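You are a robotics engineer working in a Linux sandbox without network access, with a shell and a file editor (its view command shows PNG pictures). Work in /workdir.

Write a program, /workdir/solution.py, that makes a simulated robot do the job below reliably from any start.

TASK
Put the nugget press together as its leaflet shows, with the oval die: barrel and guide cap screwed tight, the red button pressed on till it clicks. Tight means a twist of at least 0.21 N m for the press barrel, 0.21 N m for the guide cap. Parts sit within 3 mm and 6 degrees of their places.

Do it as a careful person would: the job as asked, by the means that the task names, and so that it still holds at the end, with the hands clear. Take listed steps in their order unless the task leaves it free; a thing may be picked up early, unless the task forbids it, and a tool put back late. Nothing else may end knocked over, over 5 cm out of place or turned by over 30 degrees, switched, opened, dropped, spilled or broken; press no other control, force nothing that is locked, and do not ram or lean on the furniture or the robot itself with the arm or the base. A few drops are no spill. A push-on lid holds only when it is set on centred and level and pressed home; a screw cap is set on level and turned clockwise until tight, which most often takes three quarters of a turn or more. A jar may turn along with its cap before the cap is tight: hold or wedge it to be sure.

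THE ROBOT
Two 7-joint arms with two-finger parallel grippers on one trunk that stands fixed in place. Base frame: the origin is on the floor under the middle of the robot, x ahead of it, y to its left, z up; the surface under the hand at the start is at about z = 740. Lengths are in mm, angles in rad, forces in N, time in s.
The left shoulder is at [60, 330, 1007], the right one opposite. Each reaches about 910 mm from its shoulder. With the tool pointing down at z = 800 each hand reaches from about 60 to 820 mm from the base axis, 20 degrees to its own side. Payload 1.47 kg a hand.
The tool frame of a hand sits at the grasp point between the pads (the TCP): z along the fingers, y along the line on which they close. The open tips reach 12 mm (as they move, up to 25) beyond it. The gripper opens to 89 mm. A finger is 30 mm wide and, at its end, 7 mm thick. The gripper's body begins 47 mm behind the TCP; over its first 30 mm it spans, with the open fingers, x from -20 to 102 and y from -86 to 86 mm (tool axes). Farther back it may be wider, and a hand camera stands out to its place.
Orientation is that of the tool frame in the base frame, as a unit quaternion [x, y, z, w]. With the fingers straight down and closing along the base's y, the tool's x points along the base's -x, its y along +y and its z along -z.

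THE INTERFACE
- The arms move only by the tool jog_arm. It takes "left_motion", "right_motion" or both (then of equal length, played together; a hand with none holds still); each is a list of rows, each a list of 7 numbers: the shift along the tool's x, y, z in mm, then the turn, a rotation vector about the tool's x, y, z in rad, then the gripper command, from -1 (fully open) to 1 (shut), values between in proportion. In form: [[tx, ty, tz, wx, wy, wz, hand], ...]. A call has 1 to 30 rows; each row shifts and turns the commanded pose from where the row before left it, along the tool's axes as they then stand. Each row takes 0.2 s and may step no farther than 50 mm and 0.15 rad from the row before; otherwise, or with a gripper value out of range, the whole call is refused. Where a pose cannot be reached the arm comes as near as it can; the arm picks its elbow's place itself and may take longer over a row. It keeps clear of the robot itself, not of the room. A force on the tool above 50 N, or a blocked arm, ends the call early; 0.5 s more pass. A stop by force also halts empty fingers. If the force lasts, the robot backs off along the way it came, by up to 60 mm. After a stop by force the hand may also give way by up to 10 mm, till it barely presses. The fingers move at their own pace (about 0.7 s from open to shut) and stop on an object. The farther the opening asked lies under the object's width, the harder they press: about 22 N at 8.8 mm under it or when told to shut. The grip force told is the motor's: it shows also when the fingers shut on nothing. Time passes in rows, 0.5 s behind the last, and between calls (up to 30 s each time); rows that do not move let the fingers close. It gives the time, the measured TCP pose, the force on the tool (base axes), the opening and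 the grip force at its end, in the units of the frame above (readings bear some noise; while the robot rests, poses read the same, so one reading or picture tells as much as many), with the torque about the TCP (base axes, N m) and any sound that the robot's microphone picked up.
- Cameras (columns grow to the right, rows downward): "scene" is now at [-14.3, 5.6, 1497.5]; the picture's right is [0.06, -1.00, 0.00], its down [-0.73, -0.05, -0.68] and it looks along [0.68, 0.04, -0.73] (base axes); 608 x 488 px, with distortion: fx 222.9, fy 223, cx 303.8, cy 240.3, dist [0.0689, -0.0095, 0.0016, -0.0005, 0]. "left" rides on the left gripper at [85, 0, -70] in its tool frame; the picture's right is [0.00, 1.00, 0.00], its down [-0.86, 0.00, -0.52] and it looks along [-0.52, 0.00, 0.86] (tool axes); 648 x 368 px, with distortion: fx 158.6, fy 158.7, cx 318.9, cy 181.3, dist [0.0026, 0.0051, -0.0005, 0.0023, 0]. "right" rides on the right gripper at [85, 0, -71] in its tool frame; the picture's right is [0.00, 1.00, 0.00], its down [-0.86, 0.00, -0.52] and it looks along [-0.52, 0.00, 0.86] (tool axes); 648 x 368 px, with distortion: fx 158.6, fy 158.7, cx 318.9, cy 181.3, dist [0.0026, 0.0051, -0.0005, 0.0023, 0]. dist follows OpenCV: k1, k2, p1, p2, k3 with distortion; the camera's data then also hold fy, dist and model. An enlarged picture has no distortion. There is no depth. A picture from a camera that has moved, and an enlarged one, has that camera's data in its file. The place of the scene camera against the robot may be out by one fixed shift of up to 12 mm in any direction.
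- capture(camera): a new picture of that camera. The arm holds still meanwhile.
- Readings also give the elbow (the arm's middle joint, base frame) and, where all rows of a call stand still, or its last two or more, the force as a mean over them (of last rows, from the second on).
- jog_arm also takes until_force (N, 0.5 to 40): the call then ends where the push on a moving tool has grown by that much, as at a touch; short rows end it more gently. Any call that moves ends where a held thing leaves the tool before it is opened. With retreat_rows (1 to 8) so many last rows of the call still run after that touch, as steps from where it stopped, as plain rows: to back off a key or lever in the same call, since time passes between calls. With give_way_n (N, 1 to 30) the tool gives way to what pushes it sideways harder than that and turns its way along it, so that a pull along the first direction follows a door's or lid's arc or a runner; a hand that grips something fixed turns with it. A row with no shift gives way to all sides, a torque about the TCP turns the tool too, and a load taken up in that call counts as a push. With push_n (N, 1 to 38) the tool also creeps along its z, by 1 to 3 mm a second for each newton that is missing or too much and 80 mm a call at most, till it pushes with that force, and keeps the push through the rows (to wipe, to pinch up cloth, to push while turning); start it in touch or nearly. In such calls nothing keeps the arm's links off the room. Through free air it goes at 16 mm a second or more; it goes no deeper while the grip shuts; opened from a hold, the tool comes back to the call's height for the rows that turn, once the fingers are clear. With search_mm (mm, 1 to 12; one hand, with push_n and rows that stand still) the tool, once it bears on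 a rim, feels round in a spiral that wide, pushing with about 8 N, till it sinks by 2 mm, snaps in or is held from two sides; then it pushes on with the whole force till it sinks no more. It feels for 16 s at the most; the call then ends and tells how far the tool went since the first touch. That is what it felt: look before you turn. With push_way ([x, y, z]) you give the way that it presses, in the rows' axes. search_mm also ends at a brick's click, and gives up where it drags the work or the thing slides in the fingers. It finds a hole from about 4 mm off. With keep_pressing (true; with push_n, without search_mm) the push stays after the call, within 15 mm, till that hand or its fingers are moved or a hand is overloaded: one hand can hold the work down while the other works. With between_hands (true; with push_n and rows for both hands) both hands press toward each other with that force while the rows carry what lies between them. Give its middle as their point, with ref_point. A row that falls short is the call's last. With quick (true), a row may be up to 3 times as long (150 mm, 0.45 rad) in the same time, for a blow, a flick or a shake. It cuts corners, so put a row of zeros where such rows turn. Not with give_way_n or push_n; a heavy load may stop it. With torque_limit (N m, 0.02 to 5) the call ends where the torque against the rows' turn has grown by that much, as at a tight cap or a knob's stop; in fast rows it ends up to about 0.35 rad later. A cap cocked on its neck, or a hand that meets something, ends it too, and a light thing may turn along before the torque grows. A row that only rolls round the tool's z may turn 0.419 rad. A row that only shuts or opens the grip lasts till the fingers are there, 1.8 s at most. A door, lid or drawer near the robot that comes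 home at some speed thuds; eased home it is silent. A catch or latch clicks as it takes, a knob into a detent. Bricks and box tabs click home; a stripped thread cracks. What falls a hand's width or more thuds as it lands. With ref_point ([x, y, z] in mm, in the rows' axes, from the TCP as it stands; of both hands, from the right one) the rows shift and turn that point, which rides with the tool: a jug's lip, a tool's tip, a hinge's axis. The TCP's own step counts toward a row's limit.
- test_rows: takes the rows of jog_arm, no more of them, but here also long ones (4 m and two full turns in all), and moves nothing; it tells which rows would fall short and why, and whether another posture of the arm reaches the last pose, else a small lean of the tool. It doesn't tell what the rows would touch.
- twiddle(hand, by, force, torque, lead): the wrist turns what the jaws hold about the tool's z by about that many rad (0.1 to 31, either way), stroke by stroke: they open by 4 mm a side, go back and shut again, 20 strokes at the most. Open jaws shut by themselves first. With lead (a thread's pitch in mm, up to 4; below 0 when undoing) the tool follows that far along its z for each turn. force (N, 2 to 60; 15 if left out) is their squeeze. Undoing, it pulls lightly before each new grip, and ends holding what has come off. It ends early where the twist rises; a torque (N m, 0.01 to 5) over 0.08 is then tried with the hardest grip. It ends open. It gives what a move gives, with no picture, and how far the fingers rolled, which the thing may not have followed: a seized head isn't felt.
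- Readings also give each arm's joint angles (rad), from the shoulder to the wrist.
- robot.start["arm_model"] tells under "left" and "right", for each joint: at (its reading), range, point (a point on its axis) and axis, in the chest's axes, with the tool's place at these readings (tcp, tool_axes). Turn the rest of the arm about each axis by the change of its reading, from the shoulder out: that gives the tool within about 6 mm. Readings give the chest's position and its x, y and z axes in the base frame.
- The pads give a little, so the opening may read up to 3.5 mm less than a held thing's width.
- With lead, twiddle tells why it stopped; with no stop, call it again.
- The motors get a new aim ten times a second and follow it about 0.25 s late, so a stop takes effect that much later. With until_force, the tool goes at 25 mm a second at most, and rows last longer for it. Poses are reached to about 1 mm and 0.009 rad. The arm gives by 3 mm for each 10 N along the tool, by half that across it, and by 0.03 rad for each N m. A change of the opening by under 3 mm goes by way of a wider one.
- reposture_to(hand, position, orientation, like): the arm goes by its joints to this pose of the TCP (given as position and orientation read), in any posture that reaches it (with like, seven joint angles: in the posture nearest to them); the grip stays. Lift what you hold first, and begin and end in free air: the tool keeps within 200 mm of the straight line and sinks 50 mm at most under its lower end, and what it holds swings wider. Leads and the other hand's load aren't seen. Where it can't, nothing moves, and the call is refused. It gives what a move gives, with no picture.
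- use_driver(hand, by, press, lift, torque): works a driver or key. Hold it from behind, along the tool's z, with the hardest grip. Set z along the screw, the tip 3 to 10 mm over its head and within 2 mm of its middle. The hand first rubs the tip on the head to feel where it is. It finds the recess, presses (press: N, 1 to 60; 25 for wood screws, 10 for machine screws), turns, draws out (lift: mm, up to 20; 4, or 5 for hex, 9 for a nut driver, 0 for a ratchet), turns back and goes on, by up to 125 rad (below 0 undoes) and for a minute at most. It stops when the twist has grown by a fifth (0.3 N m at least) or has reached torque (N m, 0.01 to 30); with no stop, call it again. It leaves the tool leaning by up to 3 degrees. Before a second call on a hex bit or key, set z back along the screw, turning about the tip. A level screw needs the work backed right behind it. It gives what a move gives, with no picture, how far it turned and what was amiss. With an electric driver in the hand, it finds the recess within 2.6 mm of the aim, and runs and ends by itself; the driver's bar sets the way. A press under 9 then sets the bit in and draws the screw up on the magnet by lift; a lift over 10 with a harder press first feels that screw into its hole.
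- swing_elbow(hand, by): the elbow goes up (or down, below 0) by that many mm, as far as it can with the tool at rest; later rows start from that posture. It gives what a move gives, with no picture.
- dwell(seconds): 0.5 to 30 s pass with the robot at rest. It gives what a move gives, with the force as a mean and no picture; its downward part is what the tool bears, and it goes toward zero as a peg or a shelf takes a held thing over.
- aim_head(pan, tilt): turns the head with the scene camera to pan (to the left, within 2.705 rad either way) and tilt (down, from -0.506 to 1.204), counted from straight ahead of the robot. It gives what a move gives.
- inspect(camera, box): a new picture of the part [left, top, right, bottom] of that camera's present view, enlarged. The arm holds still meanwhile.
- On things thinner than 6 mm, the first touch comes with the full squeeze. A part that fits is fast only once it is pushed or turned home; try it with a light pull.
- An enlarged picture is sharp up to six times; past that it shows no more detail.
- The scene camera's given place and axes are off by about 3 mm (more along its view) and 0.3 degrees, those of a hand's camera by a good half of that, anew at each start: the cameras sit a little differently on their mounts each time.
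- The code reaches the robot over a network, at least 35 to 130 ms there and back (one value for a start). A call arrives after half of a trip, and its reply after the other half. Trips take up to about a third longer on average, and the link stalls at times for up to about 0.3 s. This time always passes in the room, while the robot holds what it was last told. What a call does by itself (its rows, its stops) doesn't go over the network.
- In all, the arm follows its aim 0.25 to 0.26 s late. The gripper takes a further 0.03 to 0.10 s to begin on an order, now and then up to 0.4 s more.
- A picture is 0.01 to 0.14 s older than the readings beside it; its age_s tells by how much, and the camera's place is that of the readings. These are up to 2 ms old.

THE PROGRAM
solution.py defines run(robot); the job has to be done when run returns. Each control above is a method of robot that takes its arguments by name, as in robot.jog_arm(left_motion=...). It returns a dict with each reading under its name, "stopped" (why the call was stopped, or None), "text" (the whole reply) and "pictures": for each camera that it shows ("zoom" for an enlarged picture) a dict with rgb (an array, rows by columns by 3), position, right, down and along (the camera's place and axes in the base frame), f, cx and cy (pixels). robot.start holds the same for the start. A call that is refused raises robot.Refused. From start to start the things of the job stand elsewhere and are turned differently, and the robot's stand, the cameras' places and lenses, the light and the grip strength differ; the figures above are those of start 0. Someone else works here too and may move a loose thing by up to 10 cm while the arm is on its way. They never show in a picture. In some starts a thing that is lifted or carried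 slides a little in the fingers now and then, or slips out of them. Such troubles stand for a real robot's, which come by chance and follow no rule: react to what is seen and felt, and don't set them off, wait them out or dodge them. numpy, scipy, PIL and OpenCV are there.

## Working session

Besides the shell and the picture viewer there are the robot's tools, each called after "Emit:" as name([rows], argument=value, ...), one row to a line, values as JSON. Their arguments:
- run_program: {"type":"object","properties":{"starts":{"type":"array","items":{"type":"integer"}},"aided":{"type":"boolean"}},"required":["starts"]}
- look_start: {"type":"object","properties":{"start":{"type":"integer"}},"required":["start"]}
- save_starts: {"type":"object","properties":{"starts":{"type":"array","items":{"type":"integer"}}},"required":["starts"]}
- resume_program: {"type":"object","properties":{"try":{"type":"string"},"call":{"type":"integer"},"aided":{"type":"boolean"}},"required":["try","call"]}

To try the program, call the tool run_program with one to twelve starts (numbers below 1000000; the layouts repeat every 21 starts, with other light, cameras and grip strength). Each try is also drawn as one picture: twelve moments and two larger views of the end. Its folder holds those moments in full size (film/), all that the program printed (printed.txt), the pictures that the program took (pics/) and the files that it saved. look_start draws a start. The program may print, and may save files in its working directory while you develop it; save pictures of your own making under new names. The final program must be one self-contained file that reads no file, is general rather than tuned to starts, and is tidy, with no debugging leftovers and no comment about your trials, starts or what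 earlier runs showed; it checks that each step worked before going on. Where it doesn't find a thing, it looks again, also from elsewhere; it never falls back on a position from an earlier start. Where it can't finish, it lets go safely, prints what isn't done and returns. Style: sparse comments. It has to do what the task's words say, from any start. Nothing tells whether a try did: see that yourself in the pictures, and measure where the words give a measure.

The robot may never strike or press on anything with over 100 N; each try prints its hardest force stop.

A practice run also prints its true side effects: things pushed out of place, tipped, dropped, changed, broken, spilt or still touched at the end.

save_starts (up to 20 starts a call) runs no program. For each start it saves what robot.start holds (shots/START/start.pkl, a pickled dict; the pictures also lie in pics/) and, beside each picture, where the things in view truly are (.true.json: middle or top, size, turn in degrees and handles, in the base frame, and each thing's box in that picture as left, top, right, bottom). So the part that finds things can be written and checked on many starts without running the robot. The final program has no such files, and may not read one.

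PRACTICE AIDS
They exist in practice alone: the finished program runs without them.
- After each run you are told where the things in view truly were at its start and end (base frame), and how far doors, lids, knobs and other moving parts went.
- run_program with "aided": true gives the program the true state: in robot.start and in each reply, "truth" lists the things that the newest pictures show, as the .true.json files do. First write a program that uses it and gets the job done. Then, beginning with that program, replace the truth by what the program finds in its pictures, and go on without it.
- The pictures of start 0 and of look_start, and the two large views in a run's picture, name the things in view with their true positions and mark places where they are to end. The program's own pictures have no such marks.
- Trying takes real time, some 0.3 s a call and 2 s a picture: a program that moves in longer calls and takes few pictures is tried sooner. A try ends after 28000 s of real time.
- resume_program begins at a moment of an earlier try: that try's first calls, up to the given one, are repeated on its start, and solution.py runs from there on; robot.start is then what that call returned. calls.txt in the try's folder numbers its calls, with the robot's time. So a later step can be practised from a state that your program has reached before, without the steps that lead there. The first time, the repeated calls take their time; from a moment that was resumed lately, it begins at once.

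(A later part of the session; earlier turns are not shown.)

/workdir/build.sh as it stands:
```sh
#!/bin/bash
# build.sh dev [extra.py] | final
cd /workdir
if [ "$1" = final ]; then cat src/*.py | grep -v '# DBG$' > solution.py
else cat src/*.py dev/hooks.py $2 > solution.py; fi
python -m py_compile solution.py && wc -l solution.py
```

```bash
cd /workdir && cat src/g_job.py dev/hooks.py dev/S.py dev/stats.py dev/after.py dev/tsurvey.py
```

```text
# ---------------------------------------------------------------- the job

class Job:
    def __init__(self, robot):
        self.rig = Rig(robot)
        self.bench = Bench(self.rig)
        self.done, self.fast = [], set()

    def berths(self, part):
        """The poses in which a part may be on the press, its seat first."""
        seat = self.bench.stand @ part.seat
        if part.thing is PAN:
            return [seat @ shift(-back) @ yaw(turn) for back in range(0, 90, 6) for turn in (0, -5, 5)]
        return [raised(seat, height) @ yaw(turn) for height in np.arange(0, part.mouth + 2 - part.seat[2, 3], 3)
                for turn in np.arange(0, part.thing.period or 1, 10 if part.thing is DIE else 6)]

    def entered(self, part, pose):
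        return tilt(pose) < 12 and any(norm(place(pose) - place(berth)) < 8 for berth in self.berths(part))

    def placed(self, part, share):
        """Whether a part is in its place, within a share of 3 mm and 6 degrees, and fast if it has to be."""
        if part.thing not in self.bench.poses or (part.screwed or part.thing is BUTTON) and part not in self.fast:
            return False
        off = inv(self.bench.stand @ part.seat) @ self.bench.poses[part.thing]
        turn = abs(wrap(heading(off), part.thing.period)) if part.thing.period else 0
        return norm(place(off)) < 3 * share and max(tilt(off), turn) < 6 * share

    def routes(self, part):
        """The ways onto the press: the part's poses, from the first in free air on."""
        seat, pose = self.bench.stand @ part.seat, self.bench.poses[part.thing]
        if part.thing is PAN:
            return [[seat @ shift(x, 0, z) for x, z in ((-100, 6), (-35, 6), (-25, 2), (0, 0))]]
        turns = range(0, 360, part.thing.period or 10)
        if self.entered(part, pose):
            turns = [heading(inv(seat) @ pose)]
            turns = np.round(np.divide(turns, 180)) * 180 if part.thing.period else turns
        ends = [raised(seat @ yaw(turn), part.stop - part.seat[2, 3]) for turn in turns]
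        return [[raised(end, part.mouth + 16 - part.stop), end] + [end @ yaw(-STROKE)] * part.screwed for end in ends]

    def choose(self, options):
        """The first of the options that the arm can carry out, with the hand for its side."""
        self.bench.park()
        for side, grip, route in options[:8] + options[8:120:4]:
            hand, pose, others = self.rig.hands[side], self.bench.poses[grip.thing], self.bench.things(grip.thing)
            start, tools = pose @ grip.pose, [step @ grip.pose for step in route]
            above = raised(start, hover(pose, grip))
            if hand.reaches([above, start, above, *tools]):
                way = course(side, start, tools[0], others, round(grip.width), grip)
                if hand.reaches([above, *way[::len(way) // 20 + 1], *tools]):
                    print("  plan", grip.thing.name, side, grip.width, "az/lean", [(round(azimuth_of(t)), round(lean_of(t))) for t in (start, tools[0])], show(route[-1]), "top", round(max(t[2, 3] for t in way) - start[2, 3]), cpu())  # DBG
                    return hand, grip, route
            print("  no reach", side, [(round(azimuth_of(t)), round(lean_of(t))) for t in (start, tools[0])], LAST[0]["text"][:160])  # DBG
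        return None

    def grasp(self, hand, grip, loose):
        """Takes hold of a thing; one that lies loose is looked at twice on the way down."""
        thing, bench = grip.thing, self.bench
        height = hover(bench.poses[thing], grip)
        hand.grip(grip.opening)
        hand.travel(raised(bench.poses[thing] @ grip.pose, height), bench.things())
        for level, span, next_level in ((height, 10, 5), (5, 4, 0)):
            if loose:
                bench.track(hand.view(carry(bench.poses[thing], thing.middle), thing.radius + 3 * span), thing, span)
            tool = bench.poses[thing] @ grip.pose
            hand.settle(raised(tool, level))
            if not hand.feel(raised(tool, next_level), speed=5 if next_level else 2):
                hand.lift(1)
                if hand.pose[2, 3] > tool[2, 3] + 5:
                    del bench.poses[thing]
                    raise Trouble(f"the fingers met something on their way to the {thing.name}")
            elif not next_level:
                hand.settle(tool)
        print("  at grip", place(hand.pose) - place(tool), hand.read("contact_force"))  # DBG
        hand.grip(0)
        print("  width", hand.width, hand.read("grip_force"), hand.read("contact_force"))  # DBG
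        held = inv(hand.pose) @ bench.poses.pop(thing)
        if abs(hand.width - grip.width) > 4:
            raise Trouble(f"the fingers missed the {thing.name}")
        held[1, 3] = inv(grip.pose)[1, 3]
        hand.load = replace(grip, pose=inv(held))

    def weigh_up(self, hand):
        """Looks how the part lies in the fingers, in which it may have slid and turned."""
        thing, others = hand.load.thing, self.bench.things()
        view = hand.view(carry(hand.held, thing.middle), thing.radius + 15)
        axes, slack = yaw(azimuth_of(hand.pose)), [1.5, 0.4, 1.0, 0.3, 1.5, 2]
        match, pose = best_of([view], thing, [hand.held], slack, others, axes)
        print("  held", round(match, 2), show(pose), "was", show(hand.held)); true(thing.name)  # DBG
        if match < 0.65:
            pad, offsets = carry(hand.pose, [0, 0, 15]), carry(axes, spread(14, 0, 10, 1) - [0, 0, 4])
            slid = ranked(result for angle in range(-21, 22, 3) for result in peaks(
                [view], thing, about(pad, spin(axes[:3, 1] * angle)) @ hand.held, offsets, 1, others, 2))
            match, pose = best([(match + 0.06, pose), best_of([view], thing, slid[:6], slack, others, axes)])
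            print("  slid?", round(match, 2), show(pose))  # DBG
        if match < 0.33:
            raise Trouble(f"the {thing.name} has shifted in the fingers")
        hand.load.pose = inv(pose) @ hand.pose

    def release(self, hand, opening=None):
        grip, pose = hand.load, hand.held
        self.bench.poses[grip.thing], hand.load = pose, None
        hand.grip(opening or grip.opening)
        hand.lift(hover(pose, grip))

    def set_down(self, hand, route):
        thing = hand.load.thing
        hand.travel(route[0] @ hand.load.pose, self.bench.things())
        if hand.feel(raised(route[1], 5) @ hand.load.pose, speed=3):
            hand.feel(raised(route[1], -4) @ hand.load.pose, speed=1.5, force=2)
        print("  set down", show(hand.held), hand.read("contact_force"))  # DBG
        self.release(hand)
        self.bench.examine(thing, self.bench.poses[thing], [route[1]])

    def move_aside(self, part):
        """Moves a part to a free place, standing it up as far as it can; tells whether there was a way."""
        lane = [] if self.done or part.thing is PAN else [(LANE, self.bench.stand)]
        plan = self.choose(Planner(part, self.bench).removals(self.bench.poses[part.thing], lane))
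        if plan:
            hand, grip, route = plan
            self.grasp(hand, grip, loose=True)
            hand.lift(12)
            self.set_down(hand, route)
        return bool(plan)

    def free_hands(self):
        """Puts down whatever a hand still holds after a mishap."""
        for hand in self.rig.hands.values():
            if hand.load and hand.width > 3:
                hand.load = replace(hand.load, width=round(hand.width))
                part = next(part for part in PARTS if part.thing is hand.load.thing)
                if not self.entered(part, hand.held):
                    planner, others = Planner(part, self.bench), self.bench.things()
                    options = cheapest(planner.landings(hand.side, hand.load, planner.spots(hand.held, others), others))
                    for *_, route in options[:10]:
                        if hand.reaches([step @ hand.load.pose for step in route]):
                            self.set_down(hand, route)
                            break
                    else:
                        hand.feel(raised(hand.pose, TABLE - hand.pose[2, 3]))
            if hand.load or hand.opening == 0:
                hand.load = None
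                hand.grip(min(hand.width + 22, 89))
                hand.lift(30)

    def lower(self, hand, pose):
        """Lowers the part until it bears; tells whether it got about as far as the pose."""
        goal = pose @ hand.load.pose
        if hand.pose[2, 3] > goal[2, 3] + 8:
            hand.feel(raised(goal, 5), speed=3)
        for _ in range(3):
            if hand.push < 4:
                hand.feel(raised(goal, -4), speed=1.5)
            print("  lowered", show(hand.held), hand.read("contact_force"))  # DBG
            if hand.pose[2, 3] < goal[2, 3] + 3.5:
                break
        return hand.pose[2, 3] < goal[2, 3] + 7

    def slide_in(self, hand, route):
        tools = [step @ hand.load.pose for step in route]
        hand.feel(*tools[1:3], speed=4)
        hand.feel(raised(tools[3], 2), speed=2)
        print("  slid", show(hand.held), hand.read("contact_force"))  # DBG
        if norm(place(hand.pose)[:2] - place(tools[3])[:2]) > 6:
            return False
        return self.lower(hand, route[3])

    def stroke(self, hand, begin, angle, pace, limit):
        """One clockwise stroke along the thread; gives the angle turned and whether the torque stopped it."""
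        before, axis = azimuth_of(hand.pose), place(self.bench.stand)
        arc = [raised(turned(begin, axis, -a), -PITCH * a / 360) for a in np.linspace(0, angle, 8)[1:]]
        why = hand.follow(paced([hand.pose, *arc], 3, pace), torque_limit=limit)
        print("  twist", round(before - azimuth_of(hand.pose)), why and why[:16], hand.read("contact_force"), hand.read("wrist_torque") * 100, hand.width)  # DBG
        return before - azimuth_of(hand.pose), "torque" in (why or "") or abs(hand.read("wrist_torque")[2]) > 0.3

    def regrip(self, hand, begin):
        load, hand.load = hand.load, None
        hand.grip(load.opening)
        hand.move([begin])
        hand.settle(begin)
        hand.grip(0)
        hand.load = load

    def screw(self, hand, part, start):
        """Turns the part stroke by stroke until it is tight."""
        top, travel = start @ hand.load.pose, start[2, 3] - TABLE - part.seat[2, 3]
        begin, total = raised(top, -0.7), 0.0
        for _ in range(18):
            angle, tight = self.stroke(hand, begin, STROKE, 5 if PITCH * total / 360 < travel - 1 else 2.8, 0.3)
            total += angle
            begin = raised(top, -min(PITCH * total / 360, travel))
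            self.regrip(hand, begin)
            if tight:
                angle, tight = self.stroke(hand, begin, 22, 0.85, 0.45)
                total += angle
                if tight:
                    print("  tight after", round(total))  # DBG
                    self.fast.add(part)
                    return
                self.regrip(hand, begin)

    def unscrew(self, hand, part):
        """Undoes a part that has got tight before it was home."""
        begin = turned(hand.pose, place(self.bench.stand), -STROKE)
        for _ in range(11):
            self.regrip(hand, begin)
            self.stroke(hand, begin, -STROKE, 5, 1.0)
            begin = raised(begin, PITCH * STROKE / 360)
        self.fast.discard(part)

    def install(self, part):
        """Puts a part on the press, or puts it right there; tells whether there was a way."""
        thing, pose = part.thing, self.bench.poses[part.thing]
        plan = self.choose(Planner(part, self.bench).deliveries(pose, part.grips(), self.routes(part)))
        if not plan:
            return False
        hand, grip, route = plan
        entered = self.entered(part, pose)
        self.grasp(hand, grip, loose=not entered)
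        if entered and part.screwed and part in self.fast:
            self.unscrew(hand, part)
            entered = False
        elif entered and thing is not PAN:
            route[1] = raised(route[1], min(0, pose[2, 3] - route[1][2, 3]))
        elif not entered:
            hand.lift(12)
        for miss in ((0, 0), (0, 0), (1.5, 0), (-1.5, 0), (0, 1.5), (0, -1.5)):
            steps = [shift(*miss) @ step for step in route]
            if entered and thing is PAN:
                hand.feel(raised(hand.pose, 2), steps[0] @ hand.load.pose, force=8)
            if not entered or thing is PAN:
                hand.travel(steps[0] @ hand.load.pose, self.bench.things())
                self.weigh_up(hand)
                hand.settle(steps[0] @ hand.load.pose)
            if self.slide_in(hand, steps) if thing is PAN else self.lower(hand, steps[1]):
                break
            entered = thing is PAN
            if not entered:
                hand.feel(steps[0] @ hand.load.pose, force=8)
        else:
            raise Trouble(f"the {thing.name} does not go on")
        if part.screwed:
            self.screw(hand, part, route[1])
        if thing is BUTTON:
            hand.feel(raised(hand.pose, -10), force=6, speed=1)
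            self.fast.add(part)
        self.release(hand, part.width + 10 if thing is DIE else None)
        return True

    def true_up(self, die):
        """Presses on the die with two fingertips, and so seats it in the ring and turns it into line."""
        pose, seat = self.bench.poses[DIE], self.bench.stand @ die.seat
        pose = shift(*place(pose)) @ yaw(heading(pose))
        turn = np.clip(wrap(heading(seat) - heading(pose), 180), -40, 40)
        goal = shift(*place(seat)[:2], pose[2, 3]) @ yaw(heading(pose) + turn)
        tips = replace(die, width=6, bites=[(-10, 8, 25)]).grips()
        plan = self.choose(Planner(die, self.bench).deliveries(pose, tips, [[goal]]))
        if not plan:
            return False
        hand, grip, _ = plan
        hand.grip(grip.opening)
        hand.travel(raised(pose @ grip.pose, 25), self.bench.things())
        hand.settle(raised(pose @ grip.pose, 25))
        hand.feel(raised(pose @ grip.pose, -22), force=3, speed=2)
        print("  rub", show(hand.pose), hand.read("contact_force"))  # DBG
        hand.feel(*(step @ inv(pose) @ hand.pose for step in blend(pose, goal, np.linspace(0.2, 1, 5))), force=8, speed=1)
        hand.lift(30)
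        return True

    def in_lane(self, pan):
        """The parts that stand in the way of sliding the pan in."""
        steps = self.routes(pan)[0]
        body = np.vstack([PAN.skin[:500], carry(pan.grips()[0].pose, hand_skin(50))])
        swept = carry(blend(steps[0], steps[-1], np.linspace(0, 1, 12) ** 2), body).reshape(-1, 3)
        return [part for part in PARTS[1:] if part not in self.done and part.thing in self.bench.poses
                and clearance(swept, [(part.thing, self.bench.poses[part.thing])]) < 2.5]

    def beside(self, part):
        """The loose parts close to a part, the closest first."""
        points = carry(self.bench.poses[part.thing], part.thing.skin[:300])
        gaps = {other: clearance(points, [(other.thing, self.bench.poses[other.thing])], 70) for other in PARTS
                if other is not part and other not in self.done and other.thing in self.bench.poses}
        return [other for other in sorted(gaps, key=gaps.get) if gaps[other] < 70]

    def check(self, part):
        berths = self.berths(part)
        self.bench.examine(part.thing, berths[0], berths)

    def advance(self, part):
        """Does the next thing that brings a part nearer to its seat."""
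        thing, bench = part.thing, self.bench
        self.free_hands()
        if not (thing in bench.poses and self.entered(part, bench.poses[thing])):
            halves = bench.refresh([NOODLE_DIE, *(other.thing for other in PARTS if other not in self.done)], thing)
            if thing not in bench.poses:
                bench.find(halves, thing, self.berths(part))
                if self.placed(part, 0.7):
                    return
        for other in self.in_lane(part)[:1] if thing is PAN else ():
            if self.move_aside(other) or any(self.move_aside(next_to) for next_to in self.beside(other)):
                return
        if thing is DIE and self.entered(part, bench.poses[thing]) and self.true_up(part) or self.install(part):
            self.check(part)
        elif not any(self.move_aside(other) for other in [part, *self.beside(part)]):
            del bench.poses[thing]
            raise Lost(f"no hand can take the {thing.name}")

    def complete(self, part):
        tries = 0
        while not self.placed(part, 0.72 if tries < 3 else 1):
            if tries >= 16:
                raise Trouble(f"the {part.thing.name} could not be put in its place")
            tries += 1
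            print(part.thing.name, CALLS, cpu(), self.rig.readings["clock"])  # DBG
            try:
                self.advance(part)
            except Trouble as trouble:
                print("TROUBLE", CALLS, [(h.side, show(h.pose), h.width) for h in self.rig.hands.values() if not h.parked])  # DBG
                print(f"Trying again: {trouble}.")
                tries += 5 * isinstance(trouble, Lost)

    def prepare(self):
        for hand in self.rig.hands.values():
            hand.take_posture()
        self.bench.find_stand()
        halves = self.bench.overview()
        for thing in (DIE, NOODLE_DIE, BOARD, BARREL, PISTON, CAP, PAN, SLEEVE, HANDLE, BUTTON):
            self.bench.survey(halves, thing, 0.4)
        self.bench.calibrate()

    def work(self):
        self.prepare()
        for part in PARTS:
            self.complete(part)
            self.done.append(part)
        for part in PARTS:
            if part.thing in (PAN, HANDLE):
                self.check(part)
                self.complete(part)


def run(robot):
    job = Job(robot)
    for step in (job.work, job.free_hands, job.bench.park):
        try:
            step()
        except Trouble as trouble:
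            print(f"Stopped: {trouble}.")
    missing = [part.thing.name for part in PARTS if not job.placed(part, 1)]
    print(f"Not in place: {', '.join(missing)}." if missing else "The press is put together.")


# ---- dev hooks
import pickle, time
np.set_printoptions(precision=1, suppress=True, linewidth=200)
def show(pose): return np.r_[place(pose), heading(pose), tilt(pose)]
def cpu(): return 'cpu %.0f' % time.process_time()
LOG = []
import builtins
def print(*a):
    with open('log.txt', 'a') as f: builtins.print(*a, file=f)
    if a and str(a[0]).startswith(('Trying', 'The ', 'Not ', 'Stopped')): builtins.print(*a)
_view = Rig.view
def _logged(self, camera, point, radius):
    v = _view(self, camera, point, radius)
    b = globals().get('BENCH')
    LOG.append(dict(n=CALLS[0], camera=camera, carrier=v.carrier, mount=self.mounts[camera].copy(), hands=v.hands, grey=v.grey, f=v.f, cx=v.centre[0], cy=v.centre[1],
                    point=point, truth=LAST[0].get('truth'), poses={t.name: p.copy() for t, p in b.poses.items()} if b else {},
                    load=[(h.load.thing.name, h.held) for h in self.hands.values() if h.load]))
    pickle.dump(LOG, open('log.pkl', 'wb'))
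    if LOUD: print('   #%d view %s' % (CALLS[0], camera))
    return v
Rig.view = _logged
CALLS, LAST, LOUD = [0], [None], False
_call = Rig.call
def _counted(self, control, **a):
    r = _call(self, control, **a); CALLS[0] += 1; LAST[0] = r
    if 'out of reach' in r.get('text', ''): print('   #%d' % CALLS[0], [l for l in r['text'].split('\n') if 'reach' in l])
    if r.get('stopped') and not r['stopped'].startswith(('stopped in row')) or r.get('stopped') and 'asked' not in r['stopped']: print('   #%d STOP' % CALLS[0], r['stopped'])
    if r.get('heard'): print('   #%d heard' % CALLS[0], r['heard'])
    return r
Rig.call = _counted
_binit = Bench.__init__
def _keep(self, rig):
    global BENCH
    _binit(self, rig); BENCH = self
Bench.__init__ = _keep
def true(*words):
    for t in (LAST[0].get('truth') or []):
        if any(w.split()[-1] == t['name'].split()[-1] and w.split()[0] in t['name'] for w in words): print('      true', t['name'], t['centre'], t['yaw'], t['tilt'], t['foot_top_z'])
def lean_of(t): return np.degrees(np.arctan2(t[2, 0], -t[2, 2]))
# loads src/*.py into one namespace for offline tests
import glob,sys,json,time
sys.path.insert(0,'/workdir/dev')
for _f in sorted(glob.glob('/workdir/src/*.py')):
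    exec(compile(open(_f).read(),_f,'exec'),globals())
from util import L,load,grid
np.set_printoptions(precision=2,suppress=True,linewidth=170)
def P(pose): return np.r_[place(pose),heading(pose),tilt(pose)]
def overlay(view,items,s=2,crop=None,flip=True,gain=1.0,others=True):
    im=cv2.resize(np.clip(view.rgb[:,:,::-1]*gain,0,255).astype(np.uint8),None,fx=s,fy=s,interpolation=cv2.INTER_CUBIC)
    allu=[]
    for k,(thing,pose) in enumerate(items):
        pts,uv,n=view.outline(thing,pose,[it for j,it in enumerate(items) if j!=k] if others else ())
        if not len(pts): continue
        sc=view.scale(pts.mean(0))
        miss,clear=view.nearest_edges(uv,n,max(1.5,.5*sc))
        for q,m,c in zip((uv+.5)*s-.5,miss,clear):
            col=(0,255,0) if c>.4 and abs(m)<max(.8,.3*sc) else (255,0,255)
            cv2.circle(im,(int(round(q[0]*8)),int(round(q[1]*8))),7,col,-1,cv2.LINE_AA,3)
        allu.append(uv*s)
    if crop and allu:
        u=np.vstack(allu); c=(u.min(0)+u.max(0))/2
        x0=int(np.clip(c[0]-crop[0]/2,0,max(0,im.shape[1]-crop[0])));y0=int(np.clip(c[1]-crop[1]/2,0,max(0,im.shape[0]-crop[1])))
        im=im[y0:y0+crop[1],x0:x0+crop[0]]
    return np.ascontiguousarray(im[::-1,::-1]) if flip and view.camera!='scene' else np.ascontiguousarray(im)
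CAMT=np.eye(4); CAMT[:3,3]=85,0,-70; CAMT[:3,:3]=Rotation.from_matrix(np.c_[[0,1,0],[-.856,0,-.517],[-.517,0,.856]]).as_matrix()
def tcp(r,h):
    T=shift(*r[h+'_position']); T[:3,:3]=Rotation.from_quat(r[h+'_orientation']).as_matrix(); return T
GREY=np.array((135,132,122),np.float32)
def V(run,n,cam,err=np.eye(4),grey=GREY,opening=89):
    # old pictures without readings: start 0 only, stated pose minus its world offset
    p=L(run,n); C=camera_pose(p)
    if cam=='scene':
        v=View(p,cam,C,err); v.grey=grey; return v
    T=shift(*{'left':(-.3,-1.25,.3),'right':(1.05,.1,.05)}[cam])@C@inv(CAMT)
    v=View(p,cam,T@CAMT,err,[(T,opening)]); v.grey=grey; return v
def logviews(st,run=14):
    import pickle; out=[]
    for h,r,p in pickle.load(open(f'/workdir/runs/{run:03d}_start{st}/log.pkl','rb')):
        if r[h+'_position'][0]<562 and abs(abs(r[h+'_position'][1])-50)<3: continue
        out.append(View(p,h+str(st),tcp(r,h)@CAMT,np.eye(4),[(tcp(r,h),89)])); out[-1].grey=GREY
    return out
THINGS={t.name:t for t in list(globals().values()) if isinstance(t,Thing)}
def show(pose): return P(pose)
def cpu(): return 'cpu %.0f' % time.process_time()
def runviews(run):
    import pickle,os
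    d=glob.glob(f'/workdir/runs/{run}*')[0]
    log=pickle.load(open(d+'/log.pkl','rb'))
    files=sorted(glob.glob(d+'/pics/*_zoom.png'),key=lambda f:int(os.path.basename(f).split('_')[0]))
    out=[]
    for e,f in zip(log,files[-len(log):] if len(files)>=len(log) else files):
        out.append(Lazy(e,f))
    return out
class Lazy:
    def __init__(s,e,f): s.e,s.file,s.n,s.camera=e,f,e['n'],e['camera']; s._v=None
    @property
    def v(s):
        if s._v is None:
            e=s.e; p=dict(rgb=cv2.imread(s.file)[:,:,::-1],f=e['f'],cx=e['cx'],cy=e['cy'])
            s._v=View(p,e['camera'],e['carrier'],e['mount'],e['hands']); s._v.grey=e['grey']
        return s._v
    @property
    def things(s): return [(THINGS[n],p) for n,p in list(s.e['poses'].items())+s.e['load']]
def byn(run,n): return min(runviews(run),key=lambda l:abs(l.n-n))
def lean_of(t): return np.degrees(np.arctan2(t[2, 0], -t[2, 2]))
def true(*a): pass
CALLS=[0]
import re,sys,glob,numpy as np
num=lambda s:[float(x) for x in re.findall(r'-?\d+\.?\d*',s)]
for d in sorted(sum([glob.glob(f'/workdir/runs/{a}*') for a in sys.argv[1:]],[])):
    L=open(d+'/log.txt').read().split('\n'); part=''; out=[]
    for i,l in enumerate(L):
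        if re.match(r'^[a-z ]+ \[\d+\] cpu',l): part=l.split(' [')[0].split()[-1]
        if l.startswith('  held'):
            v=num(l); dd=np.array(v[1:6])-v[6:11]
            if v[0]<.5 or np.abs(dd[:3]).max()>1.3 or abs(dd[4])>1.5: out.append(f'{part} held {v[0]} d={np.round(dd,1)} z={v[3]} | {L[i+1].strip()[-48:]}')
        if l.startswith('  check'):
            v=num(l)
            if min(v[:2])<.45 or part=='die': out.append(f'{part} {l.strip()} | {L[i+1].strip()[-48:]}')
        if l.startswith('  track'):
            v=num(l)
            if v and v[0]<.5: out.append(f'{l.strip()} | {L[i+1].strip()[-48:]}')
        if l.startswith('  tight') and not 715<num(l)[0]<745: out.append(part+l)
        if l.startswith('survey') and num(l)[0]<.5: out.append(l)
    print(d.split('/')[-1]); print('\n'.join('   '+o for o in out))
# montage of the views that follow each TROUBLE 'slipped' of runs
import sys,re; sys.path.insert(0,'/workdir/dev')
from S import *
ims=[]
for run in sys.argv[1:]:
    Ls=runviews(run); d=glob.glob(f'/workdir/runs/{run}')[0]
    for l in open(d+'/log.txt'):
        m=re.match(r'TROUBLE \[(\d+)\].*slipped',l)
        if m:
            nxt=[x for x in Ls if x.n>int(m.group(1))][:3]
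            for x in nxt:
                im=cv2.imread(x.file); im=im if x.camera=='scene' else im[::-1,::-1].copy()
                im=cv2.resize(im,(456,int(456*im.shape[0]/im.shape[1])),interpolation=cv2.INTER_AREA)
                cv2.putText(im,f'{run} {x.n}',(4,14),0,.45,(0,255,255),1); ims.append(im)
grid(ims,3)
import sys; sys.path.insert(0,'/workdir/dev')
from S import *
class FakeRig:
    def __init__(s,Ls): s.Ls=list(Ls)
    def view(s,*a): return s.Ls.pop(0).v
for run in sys.argv[1:]:
    print('==',run)
    b=Bench(FakeRig(runviews(run))); b.find_stand(); b.survey(LOOSE)
```

```bash
cd /workdir && ./build.sh dev
```

```text
1726 solution.py
```

Emit:
run_program(starts=[1,4,5,8,10,11], aided=true)

```text
start 1: the program ran to its end; ended at 1841 s after 844 calls; force stops 0; side effects: none; picture: runs/020_start1/film.png
truly, at the start (base frame, mm): catch pan middle [707.0, -238.0, 751.0], turned -103.0 degrees; oval die middle [566.0, 51.0, 758.0], turned -75.0 degrees; press piston middle [709.0, 159.0, 801.0], turned -83.0 degrees; portion sleeve middle [535.0, -34.0, 747.0], turned -129.0 degrees; press handle middle [571.0, -277.0, 747.0], turned -21.0 degrees; press barrel middle [688.0, 49.0, 773.0], turned 33.0 degrees; guide cap middle [555.0, -185.0, 753.0], turned -105.0 degrees; handle button middle [711.0, -328.0, 748.0], turned 69.0 degrees; noodle die middle [573.0, 137.0, 758.0], turned -95.0 degrees; die board middle [570.0, 94.0, 747.0], turned -95.0 degrees; nugget press stand middle [713.0, -70.0, 772.0], turned -90.0 degrees; enamel pot cover middle [598.0, 340.0, 761.0], turned -90.0 degrees
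truly, at the end (base frame, mm): catch pan middle [709.0, -69.0, 765.0], turned -89.0 degrees; oval die middle [723.0, -69.0, 793.0], turned -93.0 degrees; press piston middle [723.0, -70.0, 857.0], turned -83.0 degrees; portion sleeve middle [723.0, -70.0, 886.0], turned -129.0 degrees; press handle middle [611.0, -63.0, 747.0], turned 76.0 degrees; press barrel middle [723.0, -70.0, 829.0], turned 34.0 degrees; guide cap middle [723.0, -70.0, 866.0], turned -84.0 degrees; handle button middle [711.0, -328.0, 748.0], turned 69.0 degrees; gold divider middle [568.0, -607.0, 768.0], turned -90.0 degrees; charcoal cartridge middle [588.0, 530.0, 761.0], turned -90.0 degrees; gold divider middle [568.0, -637.0, 768.0], turned -90.0 degrees; divider holder middle [568.0, -622.0, 749.0], turned -90.0 degrees; party box cover middle [628.0, -472.0, 757.0], turned 0.0 degrees; enamel pot cover middle [598.0, 340.0, 761.0], turned -90.0 degrees; oil filter pot middle [723.0, 425.0, 790.0], turned -90.0 degrees; filter bowl middle [723.0, 597.0, 772.0], turned -90.0 degrees
Trying again: the guide cap is not where it was.
Trying again: the right hand fell short.
Trying again: the right hand fell short.
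Trying again: the right hand fell short.
Trying again: the right hand fell short.
Trying again: the right hand fell short.
Trying again: the right hand fell short.
Trying again: the right hand fell short.
Trying again: the right hand fell short.
Trying again: the right hand fell short.
Trying again: the right hand fell short.
Trying again: the right hand fell short.
Trying again: the handle slipped from the fingers.
Trying again: no hand can take the handle.
Stopped: the handle could not be put in its place.
Not in place: handle, button.

start 4: the program ran to its end; ended at 1598 s after 707 calls; force stops 0; side effects: none; picture: runs/020_start4/film.png
truly, at the start (base frame, mm): catch pan middle [721.0, -213.0, 751.0], turned -92.0 degrees; oval die middle [589.0, 35.0, 758.0], turned -59.0 degrees; press piston middle [696.0, 60.0, 801.0], turned -80.0 degrees; portion sleeve middle [613.0, -323.0, 747.0], turned 81.0 degrees; press handle middle [777.0, -307.0, 747.0], turned 1.0 degrees; press barrel middle [552.0, -83.0, 773.0], turned -96.0 degrees; guide cap middle [597.0, -221.0, 753.0], turned -102.0 degrees; handle button middle [525.0, -265.0, 748.0], turned 50.0 degrees; noodle die middle [573.0, 119.0, 758.0], turned -79.0 degrees; die board middle [581.0, 77.0, 747.0], turned -79.0 degrees; party box cover middle [628.0, -472.0, 757.0], turned 0.0 degrees; gold divider middle [568.0, -607.0, 768.0], turned -90.0 degrees
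truly, at the end (base frame, mm): catch pan middle [710.0, -71.0, 765.0], turned -90.0 degrees; oval die middle [723.0, -70.0, 793.0], turned -94.0 degrees; press piston middle [723.0, -69.0, 857.0], turned -80.0 degrees; portion sleeve middle [723.0, -70.0, 886.0], turned 76.0 degrees; press handle middle [723.0, -70.0, 900.0], turned 89.0 degrees; press barrel middle [723.0, -70.0, 829.0], turned -155.0 degrees; guide cap middle [723.0, -70.0, 866.0], turned -81.0 degrees; handle button middle [723.0, -69.0, 916.0], turned 48.0 degrees; gold divider middle [568.0, -607.0, 768.0], turned -90.0 degrees; charcoal cartridge middle [588.0, 530.0, 761.0], turned -90.0 degrees; gold divider middle [568.0, -637.0, 768.0], turned -90.0 degrees; divider holder middle [568.0, -622.0, 749.0], turned -90.0 degrees; party box cover middle [628.0, -472.0, 757.0], turned 0.0 degrees; enamel pot cover middle [598.0, 340.0, 761.0], turned -90.0 degrees; oil filter pot middle [723.0, 425.0, 790.0], turned -90.0 degrees; filter bowl middle [723.0, 597.0, 772.0], turned -90.0 degrees
Trying again: the handle slipped from the fingers.
Trying again: no hand can take the handle.
The press is put together.

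start 5: the program ran to its end; ended at 1266 s after 544 calls; force stops 0; side effects: none; picture: runs/020_start5/film.png
truly, at the start (base frame, mm): catch pan middle [701.0, 2.0, 751.0], turned -85.0 degrees; oval die middle [569.0, 220.0, 758.0], turned -74.0 degrees; press piston middle [676.0, 353.0, 801.0], turned -34.0 degrees; portion sleeve middle [516.0, -8.0, 747.0], turned 55.0 degrees; press handle middle [655.0, -73.0, 747.0], turned 6.0 degrees; press barrel middle [699.0, 255.0, 773.0], turned 26.0 degrees; guide cap middle [589.0, 6.0, 753.0], turned 76.0 degrees; handle button middle [597.0, 102.0, 748.0], turned -17.0 degrees; noodle die middle [575.0, 306.0, 758.0], turned -94.0 degrees; die board middle [572.0, 263.0, 747.0], turned -94.0 degrees; party box cover middle [628.0, -272.0, 757.0], turned 0.0 degrees
truly, at the end (base frame, mm): catch pan middle [710.0, 131.0, 765.0], turned -90.0 degrees; oval die middle [723.0, 130.0, 793.0], turned -93.0 degrees; press piston middle [723.0, 131.0, 857.0], turned -31.0 degrees; portion sleeve middle [723.0, 130.0, 886.0], turned 54.0 degrees; press handle middle [722.0, 130.0, 900.0], turned -90.0 degrees; press barrel middle [723.0, 130.0, 829.0], turned 35.0 degrees; guide cap middle [723.0, 130.0, 866.0], turned 106.0 degrees; handle button middle [723.0, 131.0, 916.0], turned -31.0 degrees; gold divider middle [568.0, -437.0, 768.0], turned -90.0 degrees; gold divider middle [568.0, -407.0, 768.0], turned -90.0 degrees; divider holder middle [568.0, -422.0, 749.0], turned -90.0 degrees; enamel pot cover middle [598.0, 540.0, 761.0], turned -90.0 degrees; noodle die middle [575.0, 306.0, 758.0], turned -94.0 degrees; die board middle [572.0, 263.0, 747.0], turned -94.0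 degrees; party box cover middle [628.0, -272.0, 757.0], turned 0.0 degrees; charcoal cartridge middle [588.0, 730.0, 761.0], turned -90.0 degrees
Trying again: the button is not where it was.
The press is put together.

start 8: the program ran to its end; ended at 1589 s after 673 calls; force stops 0; side effects: none; picture: runs/020_start8/film.png
truly, at the start (base frame, mm): catch pan middle [691.0, -203.0, 751.0], turned -104.0 degrees; oval die middle [577.0, 33.0, 758.0], turned -78.0 degrees; press piston middle [734.0, 143.0, 801.0], turned -171.0 degrees; portion sleeve middle [636.0, -303.0, 747.0], turned 111.0 degrees; press handle middle [720.0, -308.0, 747.0], turned -6.0 degrees; press barrel middle [742.0, 61.0, 773.0], turned 108.0 degrees; guide cap middle [567.0, -88.0, 753.0], turned 160.0 degrees; handle button middle [586.0, -156.0, 748.0], turned -9.0 degrees; noodle die middle [589.0, 118.0, 758.0], turned -98.0 degrees; die board middle [583.0, 75.0, 747.0], turned -98.0 degrees; party box cover middle [628.0, -472.0, 757.0], turned 0.0 degrees; nugget press stand middle [713.0, -70.0, 772.0], turned -90.0 degrees
truly, at the end (base frame, mm): catch pan middle [710.0, -70.0, 765.0], turned -90.0 degrees; oval die middle [723.0, -69.0, 793.0], turned -95.0 degrees; press piston middle [723.0, -70.0, 857.0], turned 169.0 degrees; portion sleeve middle [723.0, -70.0, 886.0], turned 126.0 degrees; press handle middle [723.0, -70.0, 900.0], turned 90.0 degrees; press barrel middle [723.0, -70.0, 829.0], turned 110.0 degrees; guide cap middle [723.0, -70.0, 866.0], turned 160.0 degrees; handle button middle [723.0, -70.0, 916.0], turned -9.0 degrees; gold divider middle [568.0, -607.0, 768.0], turned -90.0 degrees; charcoal cartridge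 middle [588.0, 530.0, 761.0], turned -90.0 degrees; gold divider middle [568.0, -637.0, 768.0], turned -90.0 degrees; divider holder middle [568.0, -622.0, 749.0], turned -90.0 degrees; party box cover middle [628.0, -472.0, 757.0], turned 0.0 degrees; enamel pot cover middle [598.0, 340.0, 761.0], turned -90.0 degrees; oil filter pot middle [723.0, 425.0, 790.0], turned -90.0 degrees; filter bowl middle [723.0, 597.0, 772.0], turned -90.0 degrees
Trying again: the barrel slipped from the fingers.
Trying again: the right hand fell short.
The press is put together.

start 10: the program ran to its end; ended at 1334 s after 591 calls; force stops 0; side effects: none; picture: runs/020_start10/film.png
truly, at the start (base frame, mm): catch pan middle [683.0, -111.0, 751.0], turned -76.0 degrees; oval die middle [593.0, 129.0, 758.0], turned -70.0 degrees; press piston middle [758.0, 252.0, 801.0], turned -105.0 degrees; portion sleeve middle [543.0, -20.0, 747.0], turned 150.0 degrees; press handle middle [694.0, -196.0, 747.0], turned 4.0 degrees; press barrel middle [688.0, 171.0, 773.0], turned -95.0 degrees; guide cap middle [565.0, -89.0, 753.0], turned -106.0 degrees; handle button middle [815.0, -231.0, 748.0], turned -177.0 degrees; noodle die middle [592.0, 215.0, 758.0], turned -90.0 degrees; die board middle [592.0, 172.0, 747.0], turned -90.0 degrees; nugget press stand middle [713.0, 30.0, 772.0], turned -90.0 degrees; enamel pot cover middle [598.0, 440.0, 761.0], turned -90.0 degrees
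truly, at the end (base frame, mm): catch pan middle [710.0, 30.0, 765.0], turned -90.0 degrees; oval die middle [723.0, 31.0, 793.0], turned -93.0 degrees; press piston middle [723.0, 31.0, 857.0], turned -104.0 degrees; portion sleeve middle [723.0, 31.0, 886.0], turned 150.0 degrees; press handle middle [722.0, 31.0, 900.0], turned 91.0 degrees; press barrel middle [723.0, 30.0, 829.0], turned -85.0 degrees; guide cap middle [723.0, 30.0, 866.0], turned -86.0 degrees; handle button middle [723.0, 31.0, 916.0], turned -137.0 degrees; gold divider middle [568.0, -507.0, 768.0], turned -90.0 degrees; gold divider middle [568.0, -537.0, 768.0], turned -90.0 degrees; divider holder middle [568.0, -522.0, 749.0], turned -90.0 degrees; enamel pot cover middle [598.0, 440.0, 761.0], turned -90.0 degrees; charcoal cartridge middle [588.0, 630.0, 761.0], turned -90.0 degrees; party box cover middle [628.0, -372.0, 757.0], turned 0.0 degrees; oil filter pot middle [723.0, 525.0, 790.0], turned -90.0 degrees; noodle die middle [592.0, 215.0, 758.0], turned -90.0 degrees
Trying again: the right hand fell short.
The press is put together.

start 11: the program ran to its end; ended at 1206 s after 544 calls; force stops 0; side effects: none; picture: runs/020_start11/film.png
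truly, at the start (base frame, mm): catch pan middle [723.0, -107.0, 751.0], turned -81.0 degrees; oval die middle [600.0, 163.0, 758.0], turned -56.0 degrees; press piston middle [725.0, 249.0, 801.0], turned -165.0 degrees; portion sleeve middle [758.0, 145.0, 747.0], turned -21.0 degrees; press handle middle [713.0, -203.0, 747.0], turned 2.0 degrees; press barrel middle [575.0, 36.0, 773.0], turned 81.0 degrees; guide cap middle [590.0, -121.0, 753.0], turned -77.0 degrees; handle button middle [613.0, -233.0, 748.0], turned -116.0 degrees; noodle die middle [579.0, 246.0, 758.0], turned -76.0 degrees; die board middle [590.0, 204.0, 747.0], turned -76.0 degrees; party box cover middle [628.0, -372.0, 757.0], turned 0.0 degrees; gold divider middle [568.0, -507.0, 768.0], turned -90.0 degrees
truly, at the end (base frame, mm): catch pan middle [710.0, 30.0, 765.0], turned -90.0 degrees; oval die middle [723.0, 30.0, 793.0], turned -90.0 degrees; press piston middle [723.0, 30.0, 857.0], turned -165.0 degrees; portion sleeve middle [723.0, 30.0, 886.0], turned -21.0 degrees; press handle middle [723.0, 30.0, 900.0], turned 90.0 degrees; press barrel middle [723.0, 30.0, 829.0], turned 129.0 degrees; guide cap middle [723.0, 30.0, 866.0], turned -57.0 degrees; handle button middle [723.0, 30.0, 916.0], turned -127.0 degrees; gold divider middle [568.0, -507.0, 768.0], turned -90.0 degrees; gold divider middle [568.0, -537.0, 768.0], turned -90.0 degrees; divider holder middle [568.0, -522.0, 749.0], turned -90.0 degrees; enamel pot cover middle [598.0, 440.0, 761.0], turned -90.0 degrees; charcoal cartridge middle [588.0, 630.0, 761.0], turned -90.0 degrees; party box cover middle [628.0, -372.0, 757.0], turned 0.0 degrees; noodle die middle [579.0, 246.0, 758.0], turned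 -76.0 degrees; oil filter pot middle [723.0, 525.0, 790.0], turned -90.0 degrees
The press is put together.
```

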